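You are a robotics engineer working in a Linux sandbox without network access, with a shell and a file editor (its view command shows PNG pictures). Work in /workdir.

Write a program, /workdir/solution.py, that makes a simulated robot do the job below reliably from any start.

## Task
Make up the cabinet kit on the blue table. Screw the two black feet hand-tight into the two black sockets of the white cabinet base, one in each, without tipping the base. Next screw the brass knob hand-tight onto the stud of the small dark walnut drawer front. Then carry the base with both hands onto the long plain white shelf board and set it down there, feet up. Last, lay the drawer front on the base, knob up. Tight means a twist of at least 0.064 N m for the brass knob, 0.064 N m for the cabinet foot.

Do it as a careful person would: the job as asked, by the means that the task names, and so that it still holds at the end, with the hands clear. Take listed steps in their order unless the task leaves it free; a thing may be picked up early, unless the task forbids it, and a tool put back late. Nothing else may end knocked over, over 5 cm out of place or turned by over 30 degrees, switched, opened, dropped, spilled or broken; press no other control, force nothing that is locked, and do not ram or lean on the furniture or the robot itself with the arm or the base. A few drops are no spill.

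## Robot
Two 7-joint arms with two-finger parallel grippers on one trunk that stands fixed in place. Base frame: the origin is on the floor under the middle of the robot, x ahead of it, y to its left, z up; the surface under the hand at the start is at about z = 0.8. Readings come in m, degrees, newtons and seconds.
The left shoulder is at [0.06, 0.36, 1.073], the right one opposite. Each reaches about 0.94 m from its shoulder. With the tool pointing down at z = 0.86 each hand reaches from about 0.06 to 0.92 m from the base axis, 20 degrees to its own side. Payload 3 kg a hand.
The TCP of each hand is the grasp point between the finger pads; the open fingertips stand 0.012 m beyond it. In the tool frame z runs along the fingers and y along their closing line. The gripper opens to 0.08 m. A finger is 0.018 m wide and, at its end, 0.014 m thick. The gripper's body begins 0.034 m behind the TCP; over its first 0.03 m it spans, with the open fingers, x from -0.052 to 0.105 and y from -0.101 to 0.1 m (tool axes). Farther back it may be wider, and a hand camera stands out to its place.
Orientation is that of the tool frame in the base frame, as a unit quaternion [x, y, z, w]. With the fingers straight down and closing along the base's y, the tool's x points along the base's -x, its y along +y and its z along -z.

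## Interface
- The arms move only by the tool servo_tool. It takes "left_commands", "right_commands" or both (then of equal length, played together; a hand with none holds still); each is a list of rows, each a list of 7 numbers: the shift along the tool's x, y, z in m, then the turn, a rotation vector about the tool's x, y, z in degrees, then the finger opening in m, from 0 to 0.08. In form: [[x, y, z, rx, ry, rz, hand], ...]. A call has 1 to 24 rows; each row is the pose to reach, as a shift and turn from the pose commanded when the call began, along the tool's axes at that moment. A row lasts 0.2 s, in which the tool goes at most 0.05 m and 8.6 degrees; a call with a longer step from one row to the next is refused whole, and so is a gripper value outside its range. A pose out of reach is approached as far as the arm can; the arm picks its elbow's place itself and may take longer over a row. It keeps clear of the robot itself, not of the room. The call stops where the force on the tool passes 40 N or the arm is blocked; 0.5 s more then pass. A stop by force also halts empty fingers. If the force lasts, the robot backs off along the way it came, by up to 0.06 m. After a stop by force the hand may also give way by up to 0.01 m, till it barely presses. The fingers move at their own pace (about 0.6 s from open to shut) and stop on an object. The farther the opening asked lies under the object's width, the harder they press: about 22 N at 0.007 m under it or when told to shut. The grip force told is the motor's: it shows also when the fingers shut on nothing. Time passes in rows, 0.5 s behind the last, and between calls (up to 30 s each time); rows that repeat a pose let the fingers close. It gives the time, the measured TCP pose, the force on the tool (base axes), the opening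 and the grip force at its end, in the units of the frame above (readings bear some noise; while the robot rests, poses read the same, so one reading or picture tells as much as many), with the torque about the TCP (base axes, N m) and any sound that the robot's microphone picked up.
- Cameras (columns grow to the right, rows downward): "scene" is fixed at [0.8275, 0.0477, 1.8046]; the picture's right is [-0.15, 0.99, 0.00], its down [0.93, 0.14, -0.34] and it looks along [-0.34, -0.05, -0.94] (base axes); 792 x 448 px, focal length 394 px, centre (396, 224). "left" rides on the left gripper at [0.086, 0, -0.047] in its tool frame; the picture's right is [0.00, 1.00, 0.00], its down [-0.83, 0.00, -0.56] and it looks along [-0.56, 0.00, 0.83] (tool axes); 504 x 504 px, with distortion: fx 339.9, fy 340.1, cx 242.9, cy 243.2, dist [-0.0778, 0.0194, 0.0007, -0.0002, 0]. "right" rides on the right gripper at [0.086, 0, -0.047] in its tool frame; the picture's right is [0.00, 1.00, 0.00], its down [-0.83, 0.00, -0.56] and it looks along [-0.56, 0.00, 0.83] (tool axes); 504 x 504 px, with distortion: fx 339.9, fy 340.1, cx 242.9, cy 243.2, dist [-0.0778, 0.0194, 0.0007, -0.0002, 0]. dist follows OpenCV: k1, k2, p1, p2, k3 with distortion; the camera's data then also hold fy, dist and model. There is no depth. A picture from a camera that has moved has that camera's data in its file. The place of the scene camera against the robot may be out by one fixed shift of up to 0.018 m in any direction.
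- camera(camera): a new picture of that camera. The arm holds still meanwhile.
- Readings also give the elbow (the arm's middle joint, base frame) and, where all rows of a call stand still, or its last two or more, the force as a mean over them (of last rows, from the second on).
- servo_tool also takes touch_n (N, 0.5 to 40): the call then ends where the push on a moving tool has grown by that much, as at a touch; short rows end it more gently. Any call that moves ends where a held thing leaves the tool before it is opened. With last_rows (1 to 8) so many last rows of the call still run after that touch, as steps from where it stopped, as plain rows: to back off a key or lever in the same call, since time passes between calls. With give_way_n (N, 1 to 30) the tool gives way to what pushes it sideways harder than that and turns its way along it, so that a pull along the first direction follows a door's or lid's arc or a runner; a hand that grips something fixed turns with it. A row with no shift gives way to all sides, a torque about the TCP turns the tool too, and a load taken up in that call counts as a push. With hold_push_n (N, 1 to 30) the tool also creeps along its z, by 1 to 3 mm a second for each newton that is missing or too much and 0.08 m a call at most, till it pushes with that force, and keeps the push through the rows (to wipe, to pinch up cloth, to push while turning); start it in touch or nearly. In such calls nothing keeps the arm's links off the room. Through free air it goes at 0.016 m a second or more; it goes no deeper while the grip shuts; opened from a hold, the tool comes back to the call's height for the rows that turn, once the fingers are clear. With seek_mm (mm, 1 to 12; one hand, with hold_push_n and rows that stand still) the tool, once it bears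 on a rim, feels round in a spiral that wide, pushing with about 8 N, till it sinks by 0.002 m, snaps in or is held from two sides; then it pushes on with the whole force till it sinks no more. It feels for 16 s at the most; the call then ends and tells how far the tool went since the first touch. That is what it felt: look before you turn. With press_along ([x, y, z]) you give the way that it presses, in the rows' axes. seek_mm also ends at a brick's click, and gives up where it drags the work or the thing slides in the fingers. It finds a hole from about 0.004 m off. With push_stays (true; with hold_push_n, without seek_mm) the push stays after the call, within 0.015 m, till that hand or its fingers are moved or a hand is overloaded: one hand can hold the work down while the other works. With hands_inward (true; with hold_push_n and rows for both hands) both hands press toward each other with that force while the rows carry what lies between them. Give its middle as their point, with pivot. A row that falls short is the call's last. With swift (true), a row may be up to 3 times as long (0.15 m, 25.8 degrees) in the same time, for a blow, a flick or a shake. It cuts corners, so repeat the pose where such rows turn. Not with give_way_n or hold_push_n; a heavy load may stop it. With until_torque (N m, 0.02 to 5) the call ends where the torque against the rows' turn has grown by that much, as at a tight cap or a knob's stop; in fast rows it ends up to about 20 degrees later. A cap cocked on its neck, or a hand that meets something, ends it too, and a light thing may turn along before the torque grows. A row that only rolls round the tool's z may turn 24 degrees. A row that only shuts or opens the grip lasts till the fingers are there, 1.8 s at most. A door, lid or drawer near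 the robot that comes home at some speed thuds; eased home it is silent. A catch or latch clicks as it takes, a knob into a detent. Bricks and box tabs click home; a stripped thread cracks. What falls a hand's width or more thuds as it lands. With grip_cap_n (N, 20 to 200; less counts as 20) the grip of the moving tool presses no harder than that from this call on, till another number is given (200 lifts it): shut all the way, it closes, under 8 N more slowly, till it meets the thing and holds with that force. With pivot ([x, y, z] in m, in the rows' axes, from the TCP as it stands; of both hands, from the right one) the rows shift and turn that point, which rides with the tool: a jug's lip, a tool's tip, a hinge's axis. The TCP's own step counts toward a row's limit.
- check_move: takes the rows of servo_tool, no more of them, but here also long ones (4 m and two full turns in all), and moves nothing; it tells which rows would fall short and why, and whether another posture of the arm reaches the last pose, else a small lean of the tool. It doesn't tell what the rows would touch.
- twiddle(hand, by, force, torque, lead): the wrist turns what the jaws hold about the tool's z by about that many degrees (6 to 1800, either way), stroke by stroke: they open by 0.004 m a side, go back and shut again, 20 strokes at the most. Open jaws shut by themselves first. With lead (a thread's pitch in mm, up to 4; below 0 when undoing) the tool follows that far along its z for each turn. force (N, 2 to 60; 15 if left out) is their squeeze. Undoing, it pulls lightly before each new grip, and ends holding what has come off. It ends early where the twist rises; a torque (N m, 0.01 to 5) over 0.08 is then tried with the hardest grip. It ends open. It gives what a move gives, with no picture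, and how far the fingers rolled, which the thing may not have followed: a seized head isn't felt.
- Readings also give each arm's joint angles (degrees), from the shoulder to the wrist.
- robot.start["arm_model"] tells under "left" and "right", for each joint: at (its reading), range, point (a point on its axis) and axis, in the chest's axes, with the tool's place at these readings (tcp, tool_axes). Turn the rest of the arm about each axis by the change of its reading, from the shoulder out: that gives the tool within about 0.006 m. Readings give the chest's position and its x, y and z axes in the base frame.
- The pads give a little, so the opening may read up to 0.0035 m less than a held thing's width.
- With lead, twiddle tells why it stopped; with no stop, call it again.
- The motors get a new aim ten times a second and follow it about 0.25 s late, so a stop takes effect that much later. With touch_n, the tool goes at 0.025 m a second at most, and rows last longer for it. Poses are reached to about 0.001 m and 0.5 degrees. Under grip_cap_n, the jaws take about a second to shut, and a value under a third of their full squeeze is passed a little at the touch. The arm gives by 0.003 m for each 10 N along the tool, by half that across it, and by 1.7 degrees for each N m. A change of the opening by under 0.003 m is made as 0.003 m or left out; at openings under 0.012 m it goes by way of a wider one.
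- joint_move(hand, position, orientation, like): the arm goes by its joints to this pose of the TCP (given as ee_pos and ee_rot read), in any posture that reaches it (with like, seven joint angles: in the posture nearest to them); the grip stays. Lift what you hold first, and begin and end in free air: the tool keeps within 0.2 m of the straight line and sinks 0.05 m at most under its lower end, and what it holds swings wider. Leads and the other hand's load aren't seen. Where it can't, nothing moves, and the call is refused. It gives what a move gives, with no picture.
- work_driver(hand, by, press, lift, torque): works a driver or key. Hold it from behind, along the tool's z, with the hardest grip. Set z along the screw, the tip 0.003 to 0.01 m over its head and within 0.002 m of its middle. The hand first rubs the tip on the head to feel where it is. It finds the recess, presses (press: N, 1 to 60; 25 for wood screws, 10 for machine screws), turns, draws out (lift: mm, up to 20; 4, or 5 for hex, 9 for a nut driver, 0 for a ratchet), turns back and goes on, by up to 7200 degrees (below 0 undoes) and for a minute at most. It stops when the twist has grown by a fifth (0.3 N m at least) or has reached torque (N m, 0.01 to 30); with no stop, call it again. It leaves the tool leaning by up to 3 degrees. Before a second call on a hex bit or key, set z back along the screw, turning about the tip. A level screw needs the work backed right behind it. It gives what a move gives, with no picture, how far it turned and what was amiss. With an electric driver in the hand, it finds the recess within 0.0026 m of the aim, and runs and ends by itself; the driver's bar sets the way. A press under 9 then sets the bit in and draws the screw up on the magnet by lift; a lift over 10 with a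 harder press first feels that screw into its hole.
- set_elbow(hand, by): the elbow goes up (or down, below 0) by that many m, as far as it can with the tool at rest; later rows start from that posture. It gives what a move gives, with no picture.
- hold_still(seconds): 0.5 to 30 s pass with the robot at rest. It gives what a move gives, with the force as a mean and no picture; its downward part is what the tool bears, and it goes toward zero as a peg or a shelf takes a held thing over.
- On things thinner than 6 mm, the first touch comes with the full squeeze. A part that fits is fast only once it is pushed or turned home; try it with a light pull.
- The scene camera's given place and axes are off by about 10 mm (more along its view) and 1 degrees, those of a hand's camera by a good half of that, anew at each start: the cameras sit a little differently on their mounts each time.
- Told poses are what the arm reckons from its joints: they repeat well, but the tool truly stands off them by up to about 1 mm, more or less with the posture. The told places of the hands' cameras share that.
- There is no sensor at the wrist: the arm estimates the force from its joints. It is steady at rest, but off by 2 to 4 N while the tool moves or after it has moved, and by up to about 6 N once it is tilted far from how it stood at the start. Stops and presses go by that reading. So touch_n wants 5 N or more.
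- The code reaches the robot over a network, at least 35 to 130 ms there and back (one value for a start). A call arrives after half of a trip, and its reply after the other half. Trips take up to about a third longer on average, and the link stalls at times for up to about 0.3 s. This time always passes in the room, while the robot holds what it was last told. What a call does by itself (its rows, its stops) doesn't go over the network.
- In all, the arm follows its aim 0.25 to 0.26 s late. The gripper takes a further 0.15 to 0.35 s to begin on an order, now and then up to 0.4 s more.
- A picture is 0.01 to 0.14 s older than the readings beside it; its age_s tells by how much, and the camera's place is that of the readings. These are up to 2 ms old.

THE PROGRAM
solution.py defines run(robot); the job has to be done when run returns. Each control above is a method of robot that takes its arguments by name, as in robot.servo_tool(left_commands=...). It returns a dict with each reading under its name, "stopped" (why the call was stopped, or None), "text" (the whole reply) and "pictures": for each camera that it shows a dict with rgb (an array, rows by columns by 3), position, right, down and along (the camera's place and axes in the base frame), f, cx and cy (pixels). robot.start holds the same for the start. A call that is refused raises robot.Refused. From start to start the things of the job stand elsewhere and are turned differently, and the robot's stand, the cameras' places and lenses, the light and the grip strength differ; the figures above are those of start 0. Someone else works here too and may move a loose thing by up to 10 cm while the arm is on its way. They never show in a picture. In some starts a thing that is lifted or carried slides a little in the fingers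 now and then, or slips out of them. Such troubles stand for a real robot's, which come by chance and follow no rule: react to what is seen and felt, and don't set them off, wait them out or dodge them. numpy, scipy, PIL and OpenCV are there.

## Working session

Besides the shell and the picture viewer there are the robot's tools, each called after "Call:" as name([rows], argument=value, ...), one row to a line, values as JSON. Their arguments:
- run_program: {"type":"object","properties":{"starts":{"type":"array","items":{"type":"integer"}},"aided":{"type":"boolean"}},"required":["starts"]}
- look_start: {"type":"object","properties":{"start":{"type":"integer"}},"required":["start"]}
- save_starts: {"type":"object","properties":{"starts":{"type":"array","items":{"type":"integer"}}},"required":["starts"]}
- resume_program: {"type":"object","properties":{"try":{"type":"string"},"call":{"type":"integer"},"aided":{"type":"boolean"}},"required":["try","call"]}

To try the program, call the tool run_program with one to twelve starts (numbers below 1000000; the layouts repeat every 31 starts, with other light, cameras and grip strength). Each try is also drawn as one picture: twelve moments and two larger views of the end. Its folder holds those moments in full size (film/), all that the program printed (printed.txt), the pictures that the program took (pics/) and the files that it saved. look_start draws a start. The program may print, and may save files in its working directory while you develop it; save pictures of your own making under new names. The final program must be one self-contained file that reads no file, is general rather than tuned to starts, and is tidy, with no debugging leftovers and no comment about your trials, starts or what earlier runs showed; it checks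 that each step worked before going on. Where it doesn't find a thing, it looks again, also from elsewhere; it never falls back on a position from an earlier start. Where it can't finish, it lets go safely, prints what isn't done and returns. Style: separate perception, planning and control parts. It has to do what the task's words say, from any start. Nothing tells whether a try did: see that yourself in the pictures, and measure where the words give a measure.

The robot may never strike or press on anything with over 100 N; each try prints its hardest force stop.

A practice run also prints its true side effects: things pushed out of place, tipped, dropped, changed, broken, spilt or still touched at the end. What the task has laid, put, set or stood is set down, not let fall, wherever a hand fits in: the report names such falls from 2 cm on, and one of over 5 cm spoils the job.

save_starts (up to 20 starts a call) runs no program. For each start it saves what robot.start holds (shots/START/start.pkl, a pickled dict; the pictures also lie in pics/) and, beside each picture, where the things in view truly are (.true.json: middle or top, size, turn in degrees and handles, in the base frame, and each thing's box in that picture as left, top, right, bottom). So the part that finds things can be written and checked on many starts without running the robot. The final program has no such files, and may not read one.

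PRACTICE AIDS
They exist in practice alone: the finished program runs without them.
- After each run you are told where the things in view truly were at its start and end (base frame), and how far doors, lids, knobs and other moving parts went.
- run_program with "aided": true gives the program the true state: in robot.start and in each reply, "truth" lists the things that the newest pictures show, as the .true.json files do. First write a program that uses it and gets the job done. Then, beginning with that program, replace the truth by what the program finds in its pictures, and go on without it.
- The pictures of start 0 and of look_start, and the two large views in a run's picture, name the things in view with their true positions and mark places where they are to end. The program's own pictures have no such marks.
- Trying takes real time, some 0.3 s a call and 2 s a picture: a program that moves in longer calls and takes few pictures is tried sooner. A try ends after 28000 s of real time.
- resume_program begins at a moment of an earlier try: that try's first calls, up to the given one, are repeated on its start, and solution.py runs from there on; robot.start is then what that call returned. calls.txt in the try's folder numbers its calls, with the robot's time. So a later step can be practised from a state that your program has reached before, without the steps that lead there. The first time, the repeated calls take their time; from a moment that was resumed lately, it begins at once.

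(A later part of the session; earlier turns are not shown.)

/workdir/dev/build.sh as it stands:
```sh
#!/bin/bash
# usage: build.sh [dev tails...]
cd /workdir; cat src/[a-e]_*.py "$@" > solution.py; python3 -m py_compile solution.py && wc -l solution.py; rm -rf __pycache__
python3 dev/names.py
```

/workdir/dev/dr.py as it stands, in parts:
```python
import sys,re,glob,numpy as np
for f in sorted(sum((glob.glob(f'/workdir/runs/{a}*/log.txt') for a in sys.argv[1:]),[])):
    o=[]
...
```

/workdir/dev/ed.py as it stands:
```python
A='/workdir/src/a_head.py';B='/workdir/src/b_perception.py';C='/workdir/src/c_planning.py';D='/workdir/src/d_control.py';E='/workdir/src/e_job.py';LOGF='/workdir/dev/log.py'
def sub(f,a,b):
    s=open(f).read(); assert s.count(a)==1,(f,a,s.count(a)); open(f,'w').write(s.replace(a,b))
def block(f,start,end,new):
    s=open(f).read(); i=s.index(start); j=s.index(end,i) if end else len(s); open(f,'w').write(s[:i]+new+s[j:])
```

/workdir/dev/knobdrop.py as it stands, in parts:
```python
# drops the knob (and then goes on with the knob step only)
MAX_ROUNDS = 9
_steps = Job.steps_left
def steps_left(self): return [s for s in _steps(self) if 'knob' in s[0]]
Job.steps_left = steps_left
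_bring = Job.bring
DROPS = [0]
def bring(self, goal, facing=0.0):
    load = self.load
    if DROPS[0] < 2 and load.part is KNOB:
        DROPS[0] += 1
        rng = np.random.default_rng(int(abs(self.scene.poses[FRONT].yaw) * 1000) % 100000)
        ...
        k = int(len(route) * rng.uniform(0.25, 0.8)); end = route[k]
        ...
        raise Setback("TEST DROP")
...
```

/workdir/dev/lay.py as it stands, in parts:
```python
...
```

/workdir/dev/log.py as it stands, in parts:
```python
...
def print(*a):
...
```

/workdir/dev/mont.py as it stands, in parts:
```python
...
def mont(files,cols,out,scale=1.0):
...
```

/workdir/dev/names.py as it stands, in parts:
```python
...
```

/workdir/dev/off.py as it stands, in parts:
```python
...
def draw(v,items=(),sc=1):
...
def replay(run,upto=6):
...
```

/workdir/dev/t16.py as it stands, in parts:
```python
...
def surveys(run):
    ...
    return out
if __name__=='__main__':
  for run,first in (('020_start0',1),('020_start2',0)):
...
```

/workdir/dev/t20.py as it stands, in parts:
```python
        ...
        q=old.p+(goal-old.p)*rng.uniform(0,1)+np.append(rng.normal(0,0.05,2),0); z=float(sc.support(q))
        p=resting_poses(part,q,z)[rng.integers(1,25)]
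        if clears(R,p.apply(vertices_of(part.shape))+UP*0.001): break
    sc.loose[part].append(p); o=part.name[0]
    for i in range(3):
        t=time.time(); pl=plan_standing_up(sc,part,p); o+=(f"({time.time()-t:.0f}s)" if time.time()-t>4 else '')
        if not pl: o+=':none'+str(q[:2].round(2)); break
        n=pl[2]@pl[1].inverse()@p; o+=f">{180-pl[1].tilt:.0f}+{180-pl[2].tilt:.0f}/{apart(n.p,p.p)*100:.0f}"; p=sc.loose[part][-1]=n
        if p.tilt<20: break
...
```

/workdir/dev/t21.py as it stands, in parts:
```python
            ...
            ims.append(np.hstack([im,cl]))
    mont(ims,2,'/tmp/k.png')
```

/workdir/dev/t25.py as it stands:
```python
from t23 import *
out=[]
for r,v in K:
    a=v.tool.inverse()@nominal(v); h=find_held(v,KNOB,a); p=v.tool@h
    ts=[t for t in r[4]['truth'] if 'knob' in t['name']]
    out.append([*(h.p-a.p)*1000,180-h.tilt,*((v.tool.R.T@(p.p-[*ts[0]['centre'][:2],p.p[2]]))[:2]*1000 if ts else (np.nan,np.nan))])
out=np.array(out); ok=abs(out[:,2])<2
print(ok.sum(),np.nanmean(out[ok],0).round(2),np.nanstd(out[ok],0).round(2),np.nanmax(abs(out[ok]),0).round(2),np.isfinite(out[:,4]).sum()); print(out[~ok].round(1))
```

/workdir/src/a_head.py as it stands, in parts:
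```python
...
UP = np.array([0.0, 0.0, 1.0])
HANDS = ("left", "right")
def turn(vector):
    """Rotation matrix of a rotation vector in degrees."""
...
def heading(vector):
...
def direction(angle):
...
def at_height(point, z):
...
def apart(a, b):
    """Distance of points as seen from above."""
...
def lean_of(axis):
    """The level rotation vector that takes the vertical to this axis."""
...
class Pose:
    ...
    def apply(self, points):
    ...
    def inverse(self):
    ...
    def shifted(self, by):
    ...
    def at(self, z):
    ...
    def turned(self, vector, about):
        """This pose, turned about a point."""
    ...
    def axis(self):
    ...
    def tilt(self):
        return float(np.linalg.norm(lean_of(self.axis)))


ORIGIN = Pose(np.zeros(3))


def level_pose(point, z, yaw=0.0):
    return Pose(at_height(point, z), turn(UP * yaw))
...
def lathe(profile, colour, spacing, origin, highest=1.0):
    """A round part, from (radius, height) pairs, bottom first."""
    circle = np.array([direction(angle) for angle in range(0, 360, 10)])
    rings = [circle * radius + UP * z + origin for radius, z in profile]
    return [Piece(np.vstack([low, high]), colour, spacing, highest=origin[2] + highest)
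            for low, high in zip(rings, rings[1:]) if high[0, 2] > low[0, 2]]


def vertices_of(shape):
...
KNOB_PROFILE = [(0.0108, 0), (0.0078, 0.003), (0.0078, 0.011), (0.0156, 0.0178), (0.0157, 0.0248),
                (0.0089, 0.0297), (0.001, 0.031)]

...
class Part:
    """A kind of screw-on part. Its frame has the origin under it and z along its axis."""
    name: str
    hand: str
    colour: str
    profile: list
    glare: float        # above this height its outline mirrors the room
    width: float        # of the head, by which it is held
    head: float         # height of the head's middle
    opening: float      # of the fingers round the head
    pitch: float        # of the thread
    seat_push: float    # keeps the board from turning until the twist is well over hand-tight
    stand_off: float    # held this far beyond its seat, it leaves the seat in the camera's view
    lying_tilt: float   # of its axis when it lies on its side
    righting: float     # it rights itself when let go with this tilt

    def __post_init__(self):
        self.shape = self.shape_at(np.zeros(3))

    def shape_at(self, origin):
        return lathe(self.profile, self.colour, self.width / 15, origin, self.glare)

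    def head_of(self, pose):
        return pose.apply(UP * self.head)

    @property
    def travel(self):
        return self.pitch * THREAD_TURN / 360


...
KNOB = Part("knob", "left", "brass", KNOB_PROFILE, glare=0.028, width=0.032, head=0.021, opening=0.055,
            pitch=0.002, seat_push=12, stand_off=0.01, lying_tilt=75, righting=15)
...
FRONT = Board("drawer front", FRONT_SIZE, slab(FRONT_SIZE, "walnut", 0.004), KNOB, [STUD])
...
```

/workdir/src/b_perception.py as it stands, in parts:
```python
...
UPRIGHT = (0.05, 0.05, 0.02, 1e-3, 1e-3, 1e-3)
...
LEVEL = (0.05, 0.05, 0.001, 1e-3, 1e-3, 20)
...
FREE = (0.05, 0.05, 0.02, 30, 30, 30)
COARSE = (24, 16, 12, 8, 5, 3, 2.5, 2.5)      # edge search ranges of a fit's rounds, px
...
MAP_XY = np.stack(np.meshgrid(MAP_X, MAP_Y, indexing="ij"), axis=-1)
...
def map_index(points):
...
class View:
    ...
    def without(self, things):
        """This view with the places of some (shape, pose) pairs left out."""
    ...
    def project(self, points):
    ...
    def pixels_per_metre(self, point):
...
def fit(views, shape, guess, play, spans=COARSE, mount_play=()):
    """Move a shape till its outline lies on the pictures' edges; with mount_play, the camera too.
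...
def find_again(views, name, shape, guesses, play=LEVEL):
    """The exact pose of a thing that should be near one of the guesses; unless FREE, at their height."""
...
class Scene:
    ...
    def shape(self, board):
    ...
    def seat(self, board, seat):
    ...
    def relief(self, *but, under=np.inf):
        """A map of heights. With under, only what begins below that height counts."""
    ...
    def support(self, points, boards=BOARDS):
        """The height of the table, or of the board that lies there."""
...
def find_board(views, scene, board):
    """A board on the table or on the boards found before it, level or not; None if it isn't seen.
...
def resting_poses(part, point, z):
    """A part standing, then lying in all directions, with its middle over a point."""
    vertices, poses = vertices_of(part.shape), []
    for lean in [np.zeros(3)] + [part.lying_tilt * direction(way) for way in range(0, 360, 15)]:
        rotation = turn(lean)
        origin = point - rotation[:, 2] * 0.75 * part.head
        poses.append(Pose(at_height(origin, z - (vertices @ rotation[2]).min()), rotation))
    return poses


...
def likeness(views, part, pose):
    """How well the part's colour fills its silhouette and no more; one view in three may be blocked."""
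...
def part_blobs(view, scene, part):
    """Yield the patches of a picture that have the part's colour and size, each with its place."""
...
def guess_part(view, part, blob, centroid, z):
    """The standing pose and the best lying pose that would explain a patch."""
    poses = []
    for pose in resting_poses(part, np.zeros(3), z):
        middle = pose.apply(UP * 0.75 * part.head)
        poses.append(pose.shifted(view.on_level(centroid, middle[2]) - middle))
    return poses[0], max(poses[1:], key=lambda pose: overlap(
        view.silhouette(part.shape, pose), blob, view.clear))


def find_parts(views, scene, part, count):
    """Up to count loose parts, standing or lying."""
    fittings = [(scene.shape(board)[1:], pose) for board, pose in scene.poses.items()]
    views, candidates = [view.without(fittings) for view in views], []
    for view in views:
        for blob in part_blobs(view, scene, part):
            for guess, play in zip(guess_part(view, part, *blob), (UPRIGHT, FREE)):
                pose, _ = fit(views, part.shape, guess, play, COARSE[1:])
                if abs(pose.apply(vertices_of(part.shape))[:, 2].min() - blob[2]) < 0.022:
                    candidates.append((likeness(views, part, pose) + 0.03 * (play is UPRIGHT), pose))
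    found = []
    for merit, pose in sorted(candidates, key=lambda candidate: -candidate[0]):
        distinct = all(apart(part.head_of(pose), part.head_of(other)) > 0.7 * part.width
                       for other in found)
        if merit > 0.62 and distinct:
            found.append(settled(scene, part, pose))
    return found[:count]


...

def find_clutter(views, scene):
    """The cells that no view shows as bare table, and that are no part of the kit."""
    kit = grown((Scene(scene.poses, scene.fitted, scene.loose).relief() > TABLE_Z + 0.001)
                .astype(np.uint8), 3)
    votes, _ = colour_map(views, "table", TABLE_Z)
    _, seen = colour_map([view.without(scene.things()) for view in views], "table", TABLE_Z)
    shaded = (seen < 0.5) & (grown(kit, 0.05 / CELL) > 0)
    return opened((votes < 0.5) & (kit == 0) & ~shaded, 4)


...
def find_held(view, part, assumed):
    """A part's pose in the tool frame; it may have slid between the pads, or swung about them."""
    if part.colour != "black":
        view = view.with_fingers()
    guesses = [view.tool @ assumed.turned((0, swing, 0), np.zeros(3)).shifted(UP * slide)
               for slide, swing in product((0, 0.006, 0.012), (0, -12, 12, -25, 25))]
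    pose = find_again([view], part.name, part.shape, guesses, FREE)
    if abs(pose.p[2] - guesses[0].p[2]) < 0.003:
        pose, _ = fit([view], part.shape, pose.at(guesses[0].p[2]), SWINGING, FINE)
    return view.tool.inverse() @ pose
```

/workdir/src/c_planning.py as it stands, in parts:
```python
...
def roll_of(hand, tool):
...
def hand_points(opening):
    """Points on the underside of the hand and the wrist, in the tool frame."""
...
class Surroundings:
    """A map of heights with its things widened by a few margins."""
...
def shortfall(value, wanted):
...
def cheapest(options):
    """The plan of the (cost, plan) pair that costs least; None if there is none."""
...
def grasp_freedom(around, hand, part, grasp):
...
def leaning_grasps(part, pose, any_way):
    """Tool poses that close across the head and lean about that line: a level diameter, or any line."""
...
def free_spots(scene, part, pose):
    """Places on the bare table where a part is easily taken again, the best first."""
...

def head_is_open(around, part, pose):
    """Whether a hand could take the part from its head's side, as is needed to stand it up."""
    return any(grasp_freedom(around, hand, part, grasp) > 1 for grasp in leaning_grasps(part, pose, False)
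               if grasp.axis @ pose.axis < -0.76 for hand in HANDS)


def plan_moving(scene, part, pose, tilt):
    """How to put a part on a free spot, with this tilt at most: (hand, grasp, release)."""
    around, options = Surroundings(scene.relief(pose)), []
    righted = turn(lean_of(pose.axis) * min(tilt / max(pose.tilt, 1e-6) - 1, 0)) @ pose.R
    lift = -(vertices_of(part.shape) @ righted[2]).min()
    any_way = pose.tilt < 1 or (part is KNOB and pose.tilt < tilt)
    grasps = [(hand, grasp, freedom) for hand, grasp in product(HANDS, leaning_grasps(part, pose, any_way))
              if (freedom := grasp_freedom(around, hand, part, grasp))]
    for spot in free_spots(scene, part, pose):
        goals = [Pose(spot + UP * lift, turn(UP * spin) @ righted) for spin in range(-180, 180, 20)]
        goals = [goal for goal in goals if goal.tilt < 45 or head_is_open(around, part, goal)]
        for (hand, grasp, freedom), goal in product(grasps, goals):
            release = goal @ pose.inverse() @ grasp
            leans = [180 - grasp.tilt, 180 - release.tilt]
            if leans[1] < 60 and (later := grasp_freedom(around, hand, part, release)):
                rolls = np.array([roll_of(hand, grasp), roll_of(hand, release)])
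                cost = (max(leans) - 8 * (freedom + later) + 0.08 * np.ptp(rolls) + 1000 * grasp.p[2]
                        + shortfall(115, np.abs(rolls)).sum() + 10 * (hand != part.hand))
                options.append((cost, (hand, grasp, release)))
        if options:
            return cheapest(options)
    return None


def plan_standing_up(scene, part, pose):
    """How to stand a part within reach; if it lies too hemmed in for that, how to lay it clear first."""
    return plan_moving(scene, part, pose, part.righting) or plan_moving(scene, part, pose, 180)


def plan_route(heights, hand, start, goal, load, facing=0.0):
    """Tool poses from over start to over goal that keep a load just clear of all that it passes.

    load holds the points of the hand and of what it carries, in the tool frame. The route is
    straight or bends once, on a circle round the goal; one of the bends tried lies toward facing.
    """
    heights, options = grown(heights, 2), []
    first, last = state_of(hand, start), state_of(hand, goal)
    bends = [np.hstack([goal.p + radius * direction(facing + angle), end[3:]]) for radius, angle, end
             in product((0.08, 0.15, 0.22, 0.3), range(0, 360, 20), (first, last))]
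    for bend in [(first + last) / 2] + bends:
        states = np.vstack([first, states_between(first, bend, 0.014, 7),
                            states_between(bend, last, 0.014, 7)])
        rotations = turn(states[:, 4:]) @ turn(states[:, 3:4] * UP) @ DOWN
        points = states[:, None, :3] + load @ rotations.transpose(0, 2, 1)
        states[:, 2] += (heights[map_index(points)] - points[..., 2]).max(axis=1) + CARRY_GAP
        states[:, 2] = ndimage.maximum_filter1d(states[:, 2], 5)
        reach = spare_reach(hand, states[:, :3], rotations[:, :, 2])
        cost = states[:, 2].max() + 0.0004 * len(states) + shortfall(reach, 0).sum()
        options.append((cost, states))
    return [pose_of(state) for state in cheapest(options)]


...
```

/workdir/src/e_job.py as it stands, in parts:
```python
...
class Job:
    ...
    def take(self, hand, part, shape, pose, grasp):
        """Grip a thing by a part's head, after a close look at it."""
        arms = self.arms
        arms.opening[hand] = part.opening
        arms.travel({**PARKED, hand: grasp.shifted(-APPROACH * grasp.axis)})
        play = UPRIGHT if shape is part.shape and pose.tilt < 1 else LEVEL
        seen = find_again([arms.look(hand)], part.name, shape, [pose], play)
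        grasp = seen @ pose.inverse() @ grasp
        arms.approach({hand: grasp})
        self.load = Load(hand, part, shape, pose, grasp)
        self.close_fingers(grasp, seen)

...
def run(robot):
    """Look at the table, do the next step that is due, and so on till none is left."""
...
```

```bash
cd /workdir/dev && grep -n -B14 -m1 "passed its limit" ../runs/030_start8/log.txt | sed -E 's/ +/ /g' | cut -c1-260 | grep -v shot; grep "truth front" ../runs/030_start8/log.txt | head -5; grep -h "hold_push_n': 10" ../runs/0{23,29,30}*/log.txt | sed -E 's/.* t [0-9.]+ ([0-9]+) .*lean ([0-9.]+) F (\[[^]]*\]).*/\1 \2 \3/' | paste -sd';'
```

```text
122- [62] t 109.5 18 l [0.6802, 0.2402, 1.1499] roll -28/-18 lean 19.7 F [-1.6, 2.4, -0.1] Tz -0.11 w 0.0795 r [0.6801, -0.2797, 1.1506] roll 32/23 lean 20.0 F [-1.7, 1.8, 2.1] Tz 0.13 w 0.0799 
125- scene [] 4.7 s | shelf [ 0.3501 -0.1003 0.8 ] 89.9 tilt 0.0 | base [ 0.6996 -0.1007 0.8 ] 0.0 tilt 0.0 | drawer front [0.8284 0.0811 0.8 ] 5.1 tilt 0.0 | foot [ 0.6295 -0.3 0.8 ] tilt 0 like 0.83 | foot [ 0.7786 -0.2998 0.8 ] tilt 0 like 0.82 | knob [0.67
126-PRINT Next: screw in a knob of the drawer front.
127-fit_part drawer front
128-arrange drawer front
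129-drag drawer front left
130- [65] t 119.3 17 l [0.8108, 0.0876, 0.8864] roll 45/60 lean 11.9 F [-2.5, 1.0, -2.4] Tz 0.02 w 0.0 r [0.4984, -0.4389, 1.0803] roll -35/-28 lean 0.1 F [-0.1, 1.1, -0.4] Tz -0.06 w 0.0799 
132- again front 0.99 dz -1.1 err [2.3 0.7] 0.2
133- [67] t 121.8 9 {'touch_n': 10} l [0.8105, 0.0866, 0.8419] roll 45/60 lean 12.0 F [-1.1, 0.7, -0.6] Tz -0.03 w 0.0 
134- [68] t 124.2 10 {'touch_n': 6} l [0.8109, 0.0868, 0.8322] roll 45/60 lean 11.9 F [-2.6, 1.6, -2.3] Tz -0.03 w 0.0 TOUCH
135- touch 0.6
136: [69] t 125.2 3 {'hold_push_n': 10} l [0.8106, 0.0864, 0.8318] roll 45/60 lean 12.0 F [-2.1, 1.7, -0.5] Tz -0.01 w 0.0 stopped in row 2 (left hand): the force on the tool passed its limit at 40 N (the readings are from after the stop); the commanded pose i
      truth front [0.772, 0.14, 0.809] -173.0 0
      truth front [0.791, 0.121, 0.809] -174.0 0
      truth front [0.809, 0.102, 0.809] -174.0 0
      truth front [0.829, 0.081, 0.809] -175.0 0
      truth front [0.83, 0.081, 0.809] -175.0 0
3 12.2 [-0.5, 1.2, 7.3];5 12.5 [5.6, 0.7, 9.9];3 12.0 [-1.4, 0.2, 9.7];6 12.1 [2.4, 0.0, 9.6];3 20.1 [-5.6, 2.5, 13.1];14 20.5 [2.6, -1.8, 8.9];3 11.9 [-1.0, -0.6, 9.5];3 12.3 [2.6, -2.3, 7.6];3 12.2 [-2.9, 1.0, 10.1];8 12.5 [2.9, -1.6, 10.6];3 12.2 [-0.1, -0.6, 8.2];9 12.6 [4.2, -1.4, 9.1];3 12.0 [-2.1, 1.7, -0.5];3 12.0 [-4.9, 2.1, 11.1];9 12.4 [3.2, -2.6, 9.3]
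```

```bash
cd /workdir/dev && cat > t27.py <<'E'
from t16 import *
S,c,sc=replay('030_start8')
f=level_pose((0.829,0.081),0.8,5); cs=f.apply(np.array(list(product((-0.5, 0.5), (-0.5, 0.5), [0]))) * FRONT.size)
print(cs[:,:2].round(3).tolist(),sc.from_joint[map_index(cs)].round(3)); J=MAP_XY[sc.from_joint<0.002]; print(J[0],J[-1])
E
python3 t27.py; grep -m1 "passed its limit" ../runs/030_start8/log.txt | cut -c130-; sed -n 68,71p ../runs/030_start8/calls.txt | cut -c1-400
```

```text
[[0.753, 0.029], [0.745, 0.119], [0.913, 0.043], [0.905, 0.133]] [0.192 0.1   0.176 0.088]
[0.1  0.22] [1.08 0.22]
in row 2 (left hand): the force on the tool passed its limit at 40 N (the readings are from after the stop); the commanded pose is now the measured one
68 124.2 s servo_tool
69 125.2 s servo_tool
70 128.8 s servo_tool
71 128.9 s camera
```

```bash
cd /workdir/dev && cat > p4.py <<'E'
from ed import *
sub(A,'''        return float(np.linalg.norm(lean_of(self.axis)))
''','''        return float(np.linalg.norm(lean_of(self.axis)))

    @property
    def on_end(self):
        """Upright or upside down."""
        return abs(self.axis[2]) > 0.9998
''')
sub(B,'''    """A part standing, then lying in all directions, with its middle over a point."""
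    vertices, poses = vertices_of(part.shape), []
    for lean in [np.zeros(3)] + [part.lying_tilt * direction(way) for way in range(0, 360, 15)]:
        rotation = turn(lean)
''','''    """A part upright, upside down, then lying in all directions, with its middle over a point."""
    vertices, poses = vertices_of(part.shape), []
    for tilt, way in [(0, 0), (180, 0), *product([part.lying_tilt], range(0, 360, 15))]:
        rotation = turn(tilt * direction(way))
''')
sub(B,'''    """The standing pose and the best lying pose that would explain a patch."""''','''    """The poses on either end, and the best lying pose, that would explain a patch."""''')
sub(B,'''    return poses[0], max(poses[1:], key''','''    return *poses[:2], max(poses[2:], key''')
block(B,'def find_parts(','def find_clutter(','''def rests(scene, part, pose):
    """Whether a part in this pose would touch what is under it; upright, it may stand on a seat."""
    points = pose.apply(vertices_of(part.shape))
    contact = points[points[:, 2] < points[:, 2].min() + 0.001].mean(axis=0)
    return -0.007 < contact[2] - scene.support(contact) < (0.007 if pose.tilt > 135 else 0.022)


def find_parts(views, scene, part, count):
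    """Up to count loose parts, on end or lying."""
    fittings = [(scene.shape(board)[1:], pose) for board, pose in scene.poses.items()]
    views, candidates = [view.without(fittings) for view in views], []
    for view in views:
        for blob in part_blobs(view, scene, part):
            for guess in guess_part(view, part, *blob):
                pose, _ = fit(views, part.shape, guess, UPRIGHT if guess.on_end else FREE, COARSE[1:])
                if rests(scene, part, pose):
                    candidates.append((likeness(views, part, pose) + 0.03 * guess.on_end, pose))
    found = []
    for merit, pose in sorted(candidates, key=lambda candidate: -candidate[0]):
        distinct = all(apart(part.head_of(pose), part.head_of(other)) > 0.7 * part.width
                       for other in found)
        if merit > 0.62 and distinct:
            found.append(settled(scene, part, pose))
    return found[:count]


def settled(scene, part, pose):
    """A part's pose, put exactly on end on what it stands on, or no flatter than it can lie."""
    z = float(scene.support(pose.p))
    if pose.tilt < 12:
        return level_pose(pose.p, z if pose.p[2] < z + 0.007 else pose.p[2])
    if pose.tilt > 135:
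        return Pose(at_height(part.head_of(pose), z + part.profile[-1][1]), turn((180, 0, 0)))
    return pose.turned(lean_of(pose.axis) * min(part.lying_tilt / pose.tilt - 1, 0), part.head_of(pose))


''')
block(C,'def head_is_open(','def plan_route(','''def head_is_open(around, part, pose):
    """Whether a hand could take a lying part from its head's side, as is needed to stand it up."""
    return any(grasp_freedom(around, hand, part, grasp) > 1 for grasp in leaning_grasps(part, pose, False)
               if grasp.axis @ direction(heading(pose.axis)) < -0.55 for hand in HANDS)


def tilting_grasps(around, part, pose, tilt):
    """Yield (hand, grasp, its freedom, the part's new rotation) for ways to get its tilt down to this."""
    swing = max(pose.tilt - tilt, 0)
    for grasp in leaning_grasps(part, pose, pose.on_end or (part is KNOB and not swing)):
        for hand, angle in product(HANDS, {swing, -swing}):
            tilting = Pose(np.zeros(3), turn(angle * grasp.R[:, 1]))
            if (tilting @ pose).tilt < tilt + 1 and (tilting @ grasp).tilt > 120:
                if freedom := grasp_freedom(around, hand, part, grasp):
                    yield hand, grasp, freedom, tilting.R @ pose.R


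def plan_moving(scene, part, pose, tilt):
    """How to put a part on a free spot, with this tilt at most: (hand, grasp, release)."""
    around, vertices = Surroundings(scene.relief(pose)), vertices_of(part.shape)
    grasps = list(tilting_grasps(around, part, pose, tilt))
    for spot in free_spots(scene, part, pose):
        options = []
        for (hand, grasp, freedom, rotation), spin in product(grasps, range(-180, 180, 20)):
            goal = Pose(spot - UP * (vertices @ rotation[2]).min(), turn(UP * spin) @ rotation)
            release = goal @ pose.inverse() @ grasp
            if later := grasp_freedom(around, hand, part, release):
                rolls = np.array([roll_of(hand, grasp), roll_of(hand, release)])
                cost = (1000 * grasp.p[2] - min(grasp.tilt, release.tilt) - 8 * (freedom + later)
                        + 0.08 * np.ptp(rolls) + shortfall(115, np.abs(rolls)).sum() + 10 * (hand != part.hand))
                options.append((cost, goal, (hand, grasp, release)))
        for _, goal, plan in sorted(options, key=lambda option: option[0]):
            if not 45 < goal.tilt < 135 or head_is_open(around, part, goal):
                return plan
    return None


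def plan_standing_up(scene, part, pose):
    """How to stand a part within reach. One that is upside down is first laid on its side, and
    one that is too hemmed in to be tilted is first put clear."""
    tilt = TOPPLING if pose.tilt > TOPPLING else part.righting
    return plan_moving(scene, part, pose, tilt) or plan_moving(scene, part, pose, 180)


''')
sub(C,'''to look
''','''to look
TOPPLING = 100          # a part that is let go with this tilt settles on its side
''')
sub(E,'''        play = UPRIGHT if shape is part.shape and pose.tilt < 1 else LEVEL''','''        play = UPRIGHT if shape is part.shape and pose.on_end else LEVEL''')
E
python3 p4.py; cat > t28.py <<'E'
from t16 import *
from multiprocessing import Pool
def one(run):
    S,c,sc=replay(run); o=[run[4:]]; seen=[]
    for idx,_,nk in surveys(run):
        ts=[t for i in idx[:6] for t in S[i]['truth'] if 'knob' in t['name']]
        if not ts or ts[-1]['centre'] in seen or not nk: continue
        t=ts[-1]; seen.append(t['centre']); V=[view(S[i],c) for i in idx[:6]]
        sc.poses[FRONT]=find_board(V,sc,FRONT); P=find_parts(V,sc,KNOB,1)
        o.append(f"[{t['tilt']}: "+(f"{P[0].tilt:.0f} {((P[0].apply(UP*0.015)-t['centre'])*1000).round()} {likeness(V,KNOB,P[0]):.2f}]" if P else 'NONE]'))
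    return ' '.join(o)
if __name__=='__main__':
    print(*Pool(2).map(one,[f.split('/')[-1] for a in sys.argv[1:] for f in sorted(glob.glob(f'/workdir/runs/{a}*'))]),sep='\n')
E
time OMP_NUM_THREADS=1 python3 t28.py 030
```

```text
start10 [0: 0 [-0. -1.  1.] 0.80] [180: 180 [-1. -1.  2.] 0.86] [180: 180 [ 0. -1.  2.] 0.87]
start13 [0: 0 [-0. -1.  1.] 0.80] [74: 75 [-1. -1. -7.] 0.70] [180: 180 [-0. -1.  2.] 0.81]
start4 [0: 0 [2. 1. 1.] 0.82] [74: 70 [ 1.  2. -3.] 0.69] [74: 71 [ 1.  1. -3.] 0.70] [74: 75 [ 1.  1. -2.] 0.69] [0: 0 [1. 1. 1.] 0.83]
start6 [0: 0 [ 0. -1.  1.] 0.80] [74: 73 [ 0. -2.  0.] 0.75] [0: 0 [-0. -1.  1.] 0.80]
start8 [0: 0 [-0.  0.  1.] 0.80] [74: 71 [ 2. -0. -1.] 0.67] [0: 0 [ 1. -0.  1.] 0.81]
start9 [0: 0 [-0. -0.  1.] 0.81] [74: 75 [ 1. -1. -7.] 0.77]
real	0m52.790s
user	1m40.163s
sys	0m2.750s
```

```bash
cd /workdir/dev && cat > t29.py <<'E'
from t16 import *
ims=[]; keep=[]
for run in ('030_start13','030_start9','030_start8','030_start4','030_start6'):
    S,c,sc=replay(run); seen=[]
    for idx,_,nk in surveys(run):
        ts=[t for i in idx[:7] for t in S[i]['truth'] if 'knob' in t['name']]
        if not ts or not 60<ts[-1]['tilt']<90 or ts[-1]['centre'] in seen: continue
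        seen.append(ts[-1]['centre']); V=[view(S[i],c) for i in idx[:6]+[idx[-1]+1]]
        sc.poses[FRONT]=find_board(V[:6],sc,FRONT); P=find_parts(V[:6],sc,KNOB,1)[0]
        print(run,[t['centre'] for t in ts],[t['centre'] for t in S[idx[-1]+1]['truth'] if 'knob' in t['name']])
        row=[]
        for v in V:
            u=v.project(P.apply(UP*0.015)).astype(int); r=int(0.03*v.pixels_per_metre(P.p))
            if min(u)<r or max(u)>504-r: row.append(np.zeros((200,200,3),np.uint8)); continue
            im=draw(v,[(KNOB.shape,P)],sc=4)[4*(u[1]-r):4*(u[1]+r),4*(u[0]-r):4*(u[0]+r)]
            row.append(cv2.resize(im,(200,200),interpolation=cv2.INTER_AREA))
        ims+=row
        break
mont(ims,7,'/tmp/k.png')
E
python3 t29.py
```

```text
030_start13 [[0.667, 0.245, 0.815], [0.667, 0.245, 0.815], [0.667, 0.245, 0.815], [0.667, 0.245, 0.815], [0.667, 0.245, 0.815], [0.667, 0.245, 0.815]] [[0.667, 0.245, 0.815]]
030_start9 [[0.753, 0.267, 0.833], [0.753, 0.267, 0.833], [0.753, 0.267, 0.833], [0.753, 0.267, 0.833]] [[0.753, 0.267, 0.833]]
030_start8 [[0.677, 0.183, 0.815], [0.677, 0.183, 0.815], [0.677, 0.183, 0.815], [0.677, 0.183, 0.815], [0.677, 0.183, 0.815], [0.677, 0.183, 0.815]] [[0.677, 0.183, 0.815]]
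030_start4 [[0.672, 0.335, 0.815], [0.672, 0.335, 0.815], [0.672, 0.335, 0.815], [0.672, 0.335, 0.815]] [[0.672, 0.335, 0.815]]
030_start6 [[0.7, 0.014, 0.815], [0.7, 0.014, 0.815], [0.7, 0.014, 0.815], [0.7, 0.014, 0.815]] [[0.7, 0.014, 0.815]]
```

View /tmp/k.png

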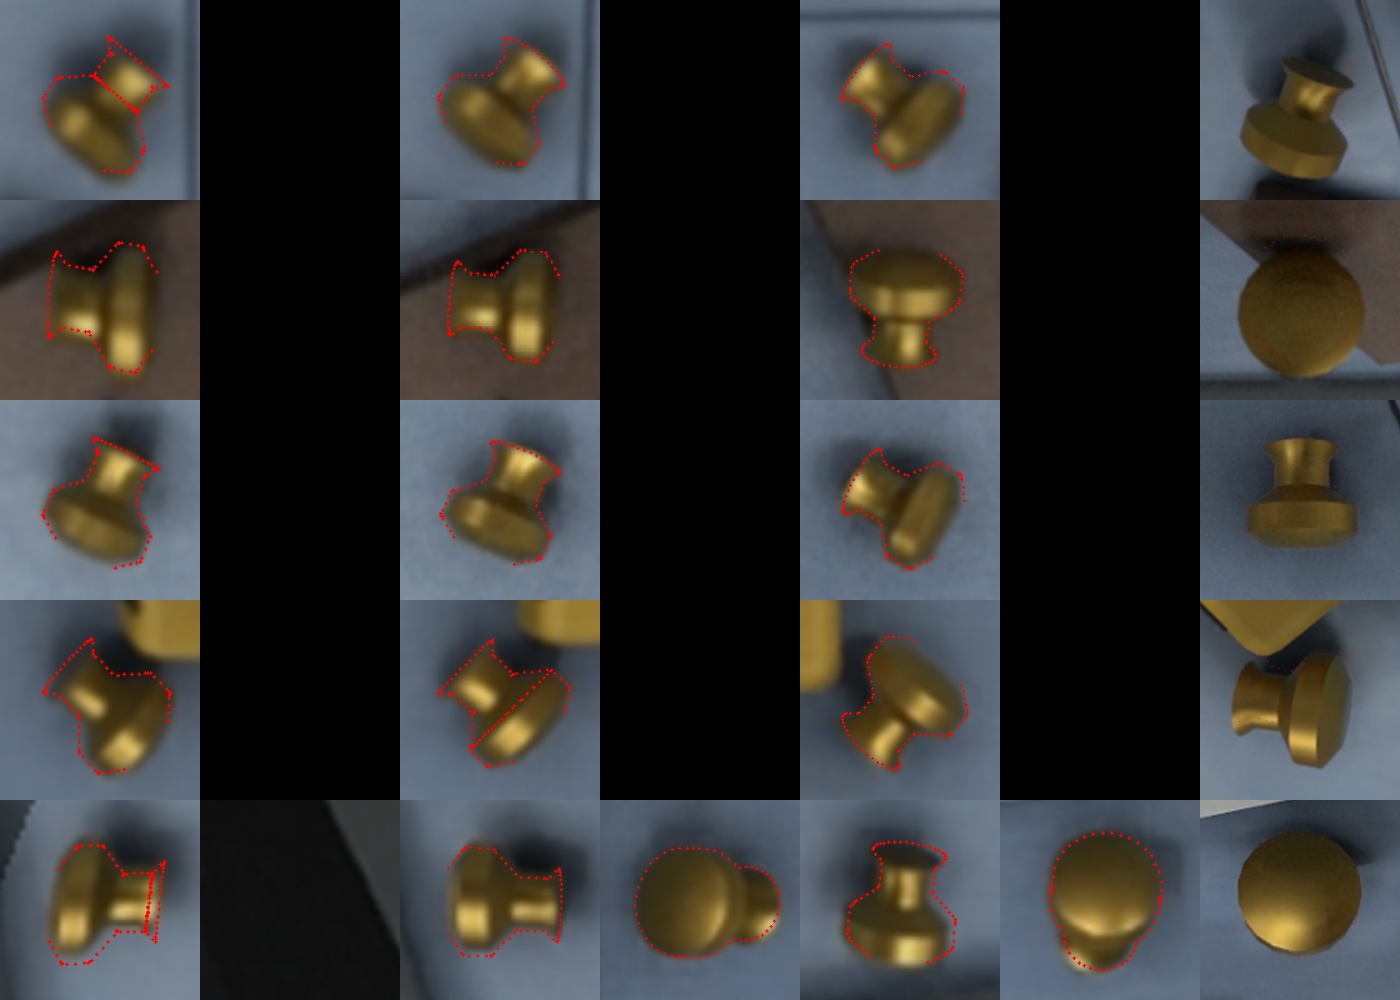

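```bash
cd /workdir/dev && cat > p5.py <<'E'
from ed import *
sub(A,'''(0.0089, 0.0297), (0.001, 0.031)]''','''(0.0089, 0.0297)]''')
sub(A,'''    glare: float        # above this height its outline mirrors the room
''','''    glare: float        # in the hand, its outline above this height mirrors the room
''')
sub(A,'''        self.shape = self.shape_at(np.zeros(3))

    def shape_at(self, origin):
        return lathe(self.profile, self.colour, self.width / 15, origin, self.glare)
''','''        self.shape = self.shape_at(np.zeros(3))
        self.shape_in_hand = self.shape_at(np.zeros(3), self.glare)

    def shape_at(self, origin, highest=1.0):
        return lathe(self.profile, self.colour, self.width / 15, origin, highest)
''')
sub(A,'highest=origin[2] + highest','highest=highest')
sub(B,'''    pose = find_again([view], part.name, part.shape, guesses, FREE)''','''    pose = find_again([view], part.name, part.shape_in_hand, guesses, FREE)''')
sub(B,'''fit([view], part.shape, pose.at(guesses''','''fit([view], part.shape_in_hand, pose.at(guesses''')
block(B,'def rests(','def find_parts(','''def gap_under(scene, part, pose):
    points = pose.apply(vertices_of(part.shape))
    contact = points[points[:, 2] < points[:, 2].min() + 0.001].mean(axis=0)
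    return contact[2] - float(scene.support(contact))


''')
sub(B,'''                if rests(scene, part, pose):
                    candidates.append((likeness(views, part, pose) + 0.03 * guess.on_end, pose))
''','''                gap = abs(gap_under(scene, part, pose))
                if gap < 0.022:
                    stands = guess.on_end and gap < 0.007
                    candidates.append((likeness(views, part, pose) + 0.05 * stands, pose))
''')
sub(B,'merit > 0.62','merit > 0.6')
sub(B,'''    return pose.turned(lean_of(pose.axis) * min(part.lying_tilt / pose.tilt - 1, 0), part.head_of(pose))
''','''    pose = pose.turned(lean_of(pose.axis) * min(part.lying_tilt / pose.tilt - 1, 0), part.head_of(pose))
    return pose.shifted(-UP * np.clip(gap_under(scene, part, pose), -0.008, 0))
''')
E
python3 p5.py; OMP_NUM_THREADS=1 python3 t28.py 030; python3 t25.py | head -1; sed -i 's/rng.integers(1,25)\]/1 if k%4>1 else rng.integers(2,26)]/; s/range(3):/range(4):/; s/p=sc.loose\[part\]\[-1\]=n/p=sc.loose[part][-1]=settled(sc,part,n)/' t20.py; python3 t20.py
```

```text
start10 [0: 0 [-0. -1.  1.] 0.81] [180: 180 [-1. -1.  1.] 0.85] [180: 180 [ 0. -1.  1.] 0.87]
start13 [0: 0 [-0. -1.  1.] 0.80] [74: 75 [-1. -1. -1.] 0.69] [180: 180 [-0. -1.  1.] 0.81]
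start4 [0: 0 [2. 1. 1.] 0.82] [74: 74 [ 1.  1. -1.] 0.68] [74: 75 [ 1.  1. -1.] 0.70] [74: 75 [ 1.  1. -1.] 0.70] [0: 0 [1. 1. 1.] 0.83]
start6 [0: 0 [ 0. -1.  1.] 0.80] [74: 70 [ 0. -1.  0.] 0.77] [0: 0 [-0. -1.  1.] 0.80]
start8 [0: 0 [-0.  0.  1.] 0.80] [74: 75 [ 1. -0. -1.] 0.70] [0: 0 [ 1. -0.  1.] 0.81]
start9 [0: 0 [-0. -0.  1.] 0.81] [74: 75 [ 1. -2. -2.] 0.76]
67 [-0.33  0.06 -0.01  0.64  0.25  0.09] [0.91 0.33 0.05 0.42 0.91 0.27] [3.1  0.88 0.36 1.94 2.28 0.6 ] 29
f>40+39/20 k>35+25/7 f>0+0/5>50+30/0>40+39/0 k(7s)>0+0/4(7s)>0+0/0(7s)>0+0/0(7s)>0+0/0LOOP f>30+49/13 k>5+55/9 f>50+30/17>40+39/0 k>30+50/12>35+25/0 f>40+39/14 k>0+0/10>35+25/0 f>50+30/12>40+39/0 k>10+10/4>10+10/0>10+10/0>10+10/0LOOP f>0+0/12>40+39/0 k>35+25/11 f>50+30/11>40+39/0 k>30+50/16>25+35/0 f>35+44/1 k>35+25/4 f>20+60/10>40+39/0 k(5s)>0+0/4(5s)>0+0/0(5s)>0+0/0(6s)>0+0/0LOOP f>40+39/27 k>45+15/6 f>50+30/1>40+39/0 k>30+50/19>35+25/0 f>0+0/10>40+39/0 k>0+0/13>35+25/0 f>30+50/11>35+44/0 k>0+0/3(4s)>0+0/0(5s)>0+0/0(5s)>0+0/0LOOP f>40+39/3 k>0+0/12>35+25/0 f>50+30/4>40+39/0 k>0+0/14(6s)>0+0/0(5s)>0+0/0(5s)>0+0/0LOOP f>40+39/7 k>10+10/9>35+25/0 f>50+30/17>40+39/0 k>0+0/15(5s)>0+0/0(5s)>0+0/0(5s)>0+0/0LOOP f>40+39/1 k>35+25/1 f>50+30/1>40+39/0 k>30+50/15>40+20/0 f>25+54/10 k>0+0/6>35+25/0 f>50+30/11>40+39/0 k>0+0/6(5s)>0+0/0(5s)>0+0/0(5s)>0+0/0LOOP f>40+39/8 k>15+45/12 f>50+30/9>40+39/0 k>30+50/13>35+25/0 f>30+49/20 k>10+10/6>35+25/0 f>30+50/12>30+49/0 k>30+50/15>35+25/0 f>40+39/5 k>25+35/6 f>50+30/12>40+39/0 k>30+50/14>35+25/0 f>40+39/10 k>25+35/8 f>50+30/14>40+39/0 k>0+0/5>0+0/0>0+0/0>0+0/0LOOP
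```

```bash
cd /workdir/dev && sed -i 's/if not 45 < goal.tilt < 135 or/if not 45 < goal.tilt < 90 or/' ../src/c_planning.py && python3 t20.py | tr ' ' '\n' | grep -n "LOOP\|none"
```

```text
4:k(7s)>0+0/4(7s)>0+0/0(7s)>0+0/0(7s)>0+0/0LOOP
12:k>10+10/4>10+10/0>10+10/0>10+10/0LOOP
19:f>20+60/8:none[
22:k(5s)>0+0/4(5s)>0+0/0(5s)>0+0/0(5s)>0+0/0LOOP
30:k>0+0/3(4s)>0+0/0(4s)>0+0/0(4s)>0+0/0LOOP
34:k>0+0/14(6s)>0+0/0(6s)>0+0/0(6s)>0+0/0LOOP
38:k>0+0/15(6s)>0+0/0(6s)>0+0/0(6s)>0+0/0LOOP
46:k>0+0/6(5s)>0+0/0(5s)>0+0/0(5s)>0+0/0LOOP
62:k>0+0/5>0+0/0>0+0/0>0+0/0LOOP
```

```bash
cd /workdir/dev && cat > p6.py <<'E'
from ed import *
block(C,'def head_is_open(','def plan_route(','''def placed(part, rotation, spot, spin=0):
    return Pose(spot - UP * (vertices_of(part.shape) @ rotation[2]).min(), turn(UP * spin) @ rotation)


def tilting_grasps(around, part, pose, tilt):
    """Yield (hand, grasp, its freedom, the part's new rotation) for ways to get its tilt down to this."""
    swing = max(pose.tilt - tilt, 0)
    grasps = leaning_grasps(part, pose, pose.on_end or (part is KNOB and not swing))
    for grasp, angle in product(grasps, {swing, -swing}):
        tilted = placed(part, turn(angle * grasp.R[:, 1]) @ pose.R, ORIGIN.p)
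        release = tilted @ pose.inverse() @ grasp
        lowest = release.apply(hand_points(part.opening))[:, 2].min()
        if tilted.tilt < tilt + 1 and release.tilt > 121 and lowest > 0:
            for hand in HANDS:
                if freedom := grasp_freedom(around, hand, part, grasp):
                    yield hand, grasp, freedom, tilted.R


def plan_moving(around, part, pose, grasps, spot, spins):
    """The best of some ways to put a part on a spot: (hand, grasp, release)."""
    options = []
    for (hand, grasp, freedom, rotation), spin in product(grasps, spins):
        release = placed(part, rotation, spot, spin) @ pose.inverse() @ grasp
        if later := grasp_freedom(around, hand, part, release):
            rolls = np.array([roll_of(hand, grasp), roll_of(hand, release)])
            cost = (1000 * grasp.p[2] - min(grasp.tilt, release.tilt) - 8 * (freedom + later)
                    + 0.08 * np.ptp(rolls) + shortfall(115, np.abs(rolls)).sum() + 10 * (hand != part.hand))
            options.append((cost, (hand, grasp, release)))
    return cheapest(options)


def plan_standing_up(scene, part, pose):
    """How to stand a part on a free spot within reach: (hand, grasp, release).

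    One that is upside down is first laid on its side; one too hemmed in to be tilted is first put clear.
    """
    around, spots = Surroundings(scene.relief(pose)), free_spots(scene, part, pose)
    tilt = TOPPLING if pose.tilt > TOPPLING else part.righting
    for at_once in (True, False):
        grasps = list(tilting_grasps(around, part, pose, tilt if at_once else 180))
        for spot in spots if grasps else []:
            spins = [spin for spin in range(-180, 180, 20)
                     if at_once or any(tilting_grasps(around, part, placed(part, pose.R, spot, spin), tilt))]
            if plan := plan_moving(around, part, pose, grasps, spot, spins):
                return plan
    return None


''')
sub(C,'TOPPLING = 100','TOPPLING = 105')
E
python3 p6.py; python3 t20.py
```

```text
f>40+39/20 k>35+25/7 f>20+55/5>5+5/0>40+39/0 k>50+25/4>35+25/0 f>30+49/13 k>5+55/9 f>30+45/17>30+49/0 k>30+45/12>35+25/0 f>40+39/14 k>0+0/10>35+25/0 f>30+45/12>30+49/0 k>50+25/4>10+10/0>35+25/0 f>0+0/12>40+39/0 k>35+25/11 f>30+45/11>30+49/0 k>30+45/17>0+0/0>25+35/0 f>35+44/1 k>35+25/4 f>20+55/8>5+5/0>40+39/0 k>50+25/4>35+25/0 f>40+39/27 k>45+15/6 f>50+25/1>40+39/0 k>50+25/20>10+10/0>35+25/0 f>0+0/10>40+39/0 k>0+0/13>35+25/0 f>30+45/11>35+44/0 k>50+25/3>15+45/0 f>40+39/3 k>0+0/12>25+35/0 f>20+55/4>5+5/0>40+39/0 k>0+0/14>50+25/0>35+25/0 f>40+39/7 k>10+10/9>35+25/0 f>30+45/17>30+49/0 k>0+0/15>50+25/0>35+25/0 f>40+39/1 k>35+25/1 f>50+25/1>40+39/0 k>30+45/15>40+20/0 f>25+54/10 k>0+0/6>35+25/0 f>30+45/11>30+49/0 k>50+25/6>15+45/0 f>40+39/8 k>15+45/12 f>30+45/9>25+54/0 k>30+45/13>10+10/0>15+45/0 f>30+49/20 k>10+10/6>35+25/0 f>30+45/12>30+49/0 k>30+45/15>40+20/0 f>40+39/5 k>25+35/6 f>30+45/12>30+49/0 k>30+45/10>15+45/0 f>40+39/10 k>25+35/8 f>30+45/14>30+49/0 k>50+25/5>10+10/0>35+25/0
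```

```bash
cd /workdir && sed -i 's/^MAX_ROUNDS = 9/MAX_ROUNDS = 10/' dev/knobdrop.py && dev/build.sh dev/log.py dev/knobdrop.py
```

```text
1905 solution.py
undefined set() unused {'__post_init__', '__init__', '__matmul__'} long []
```

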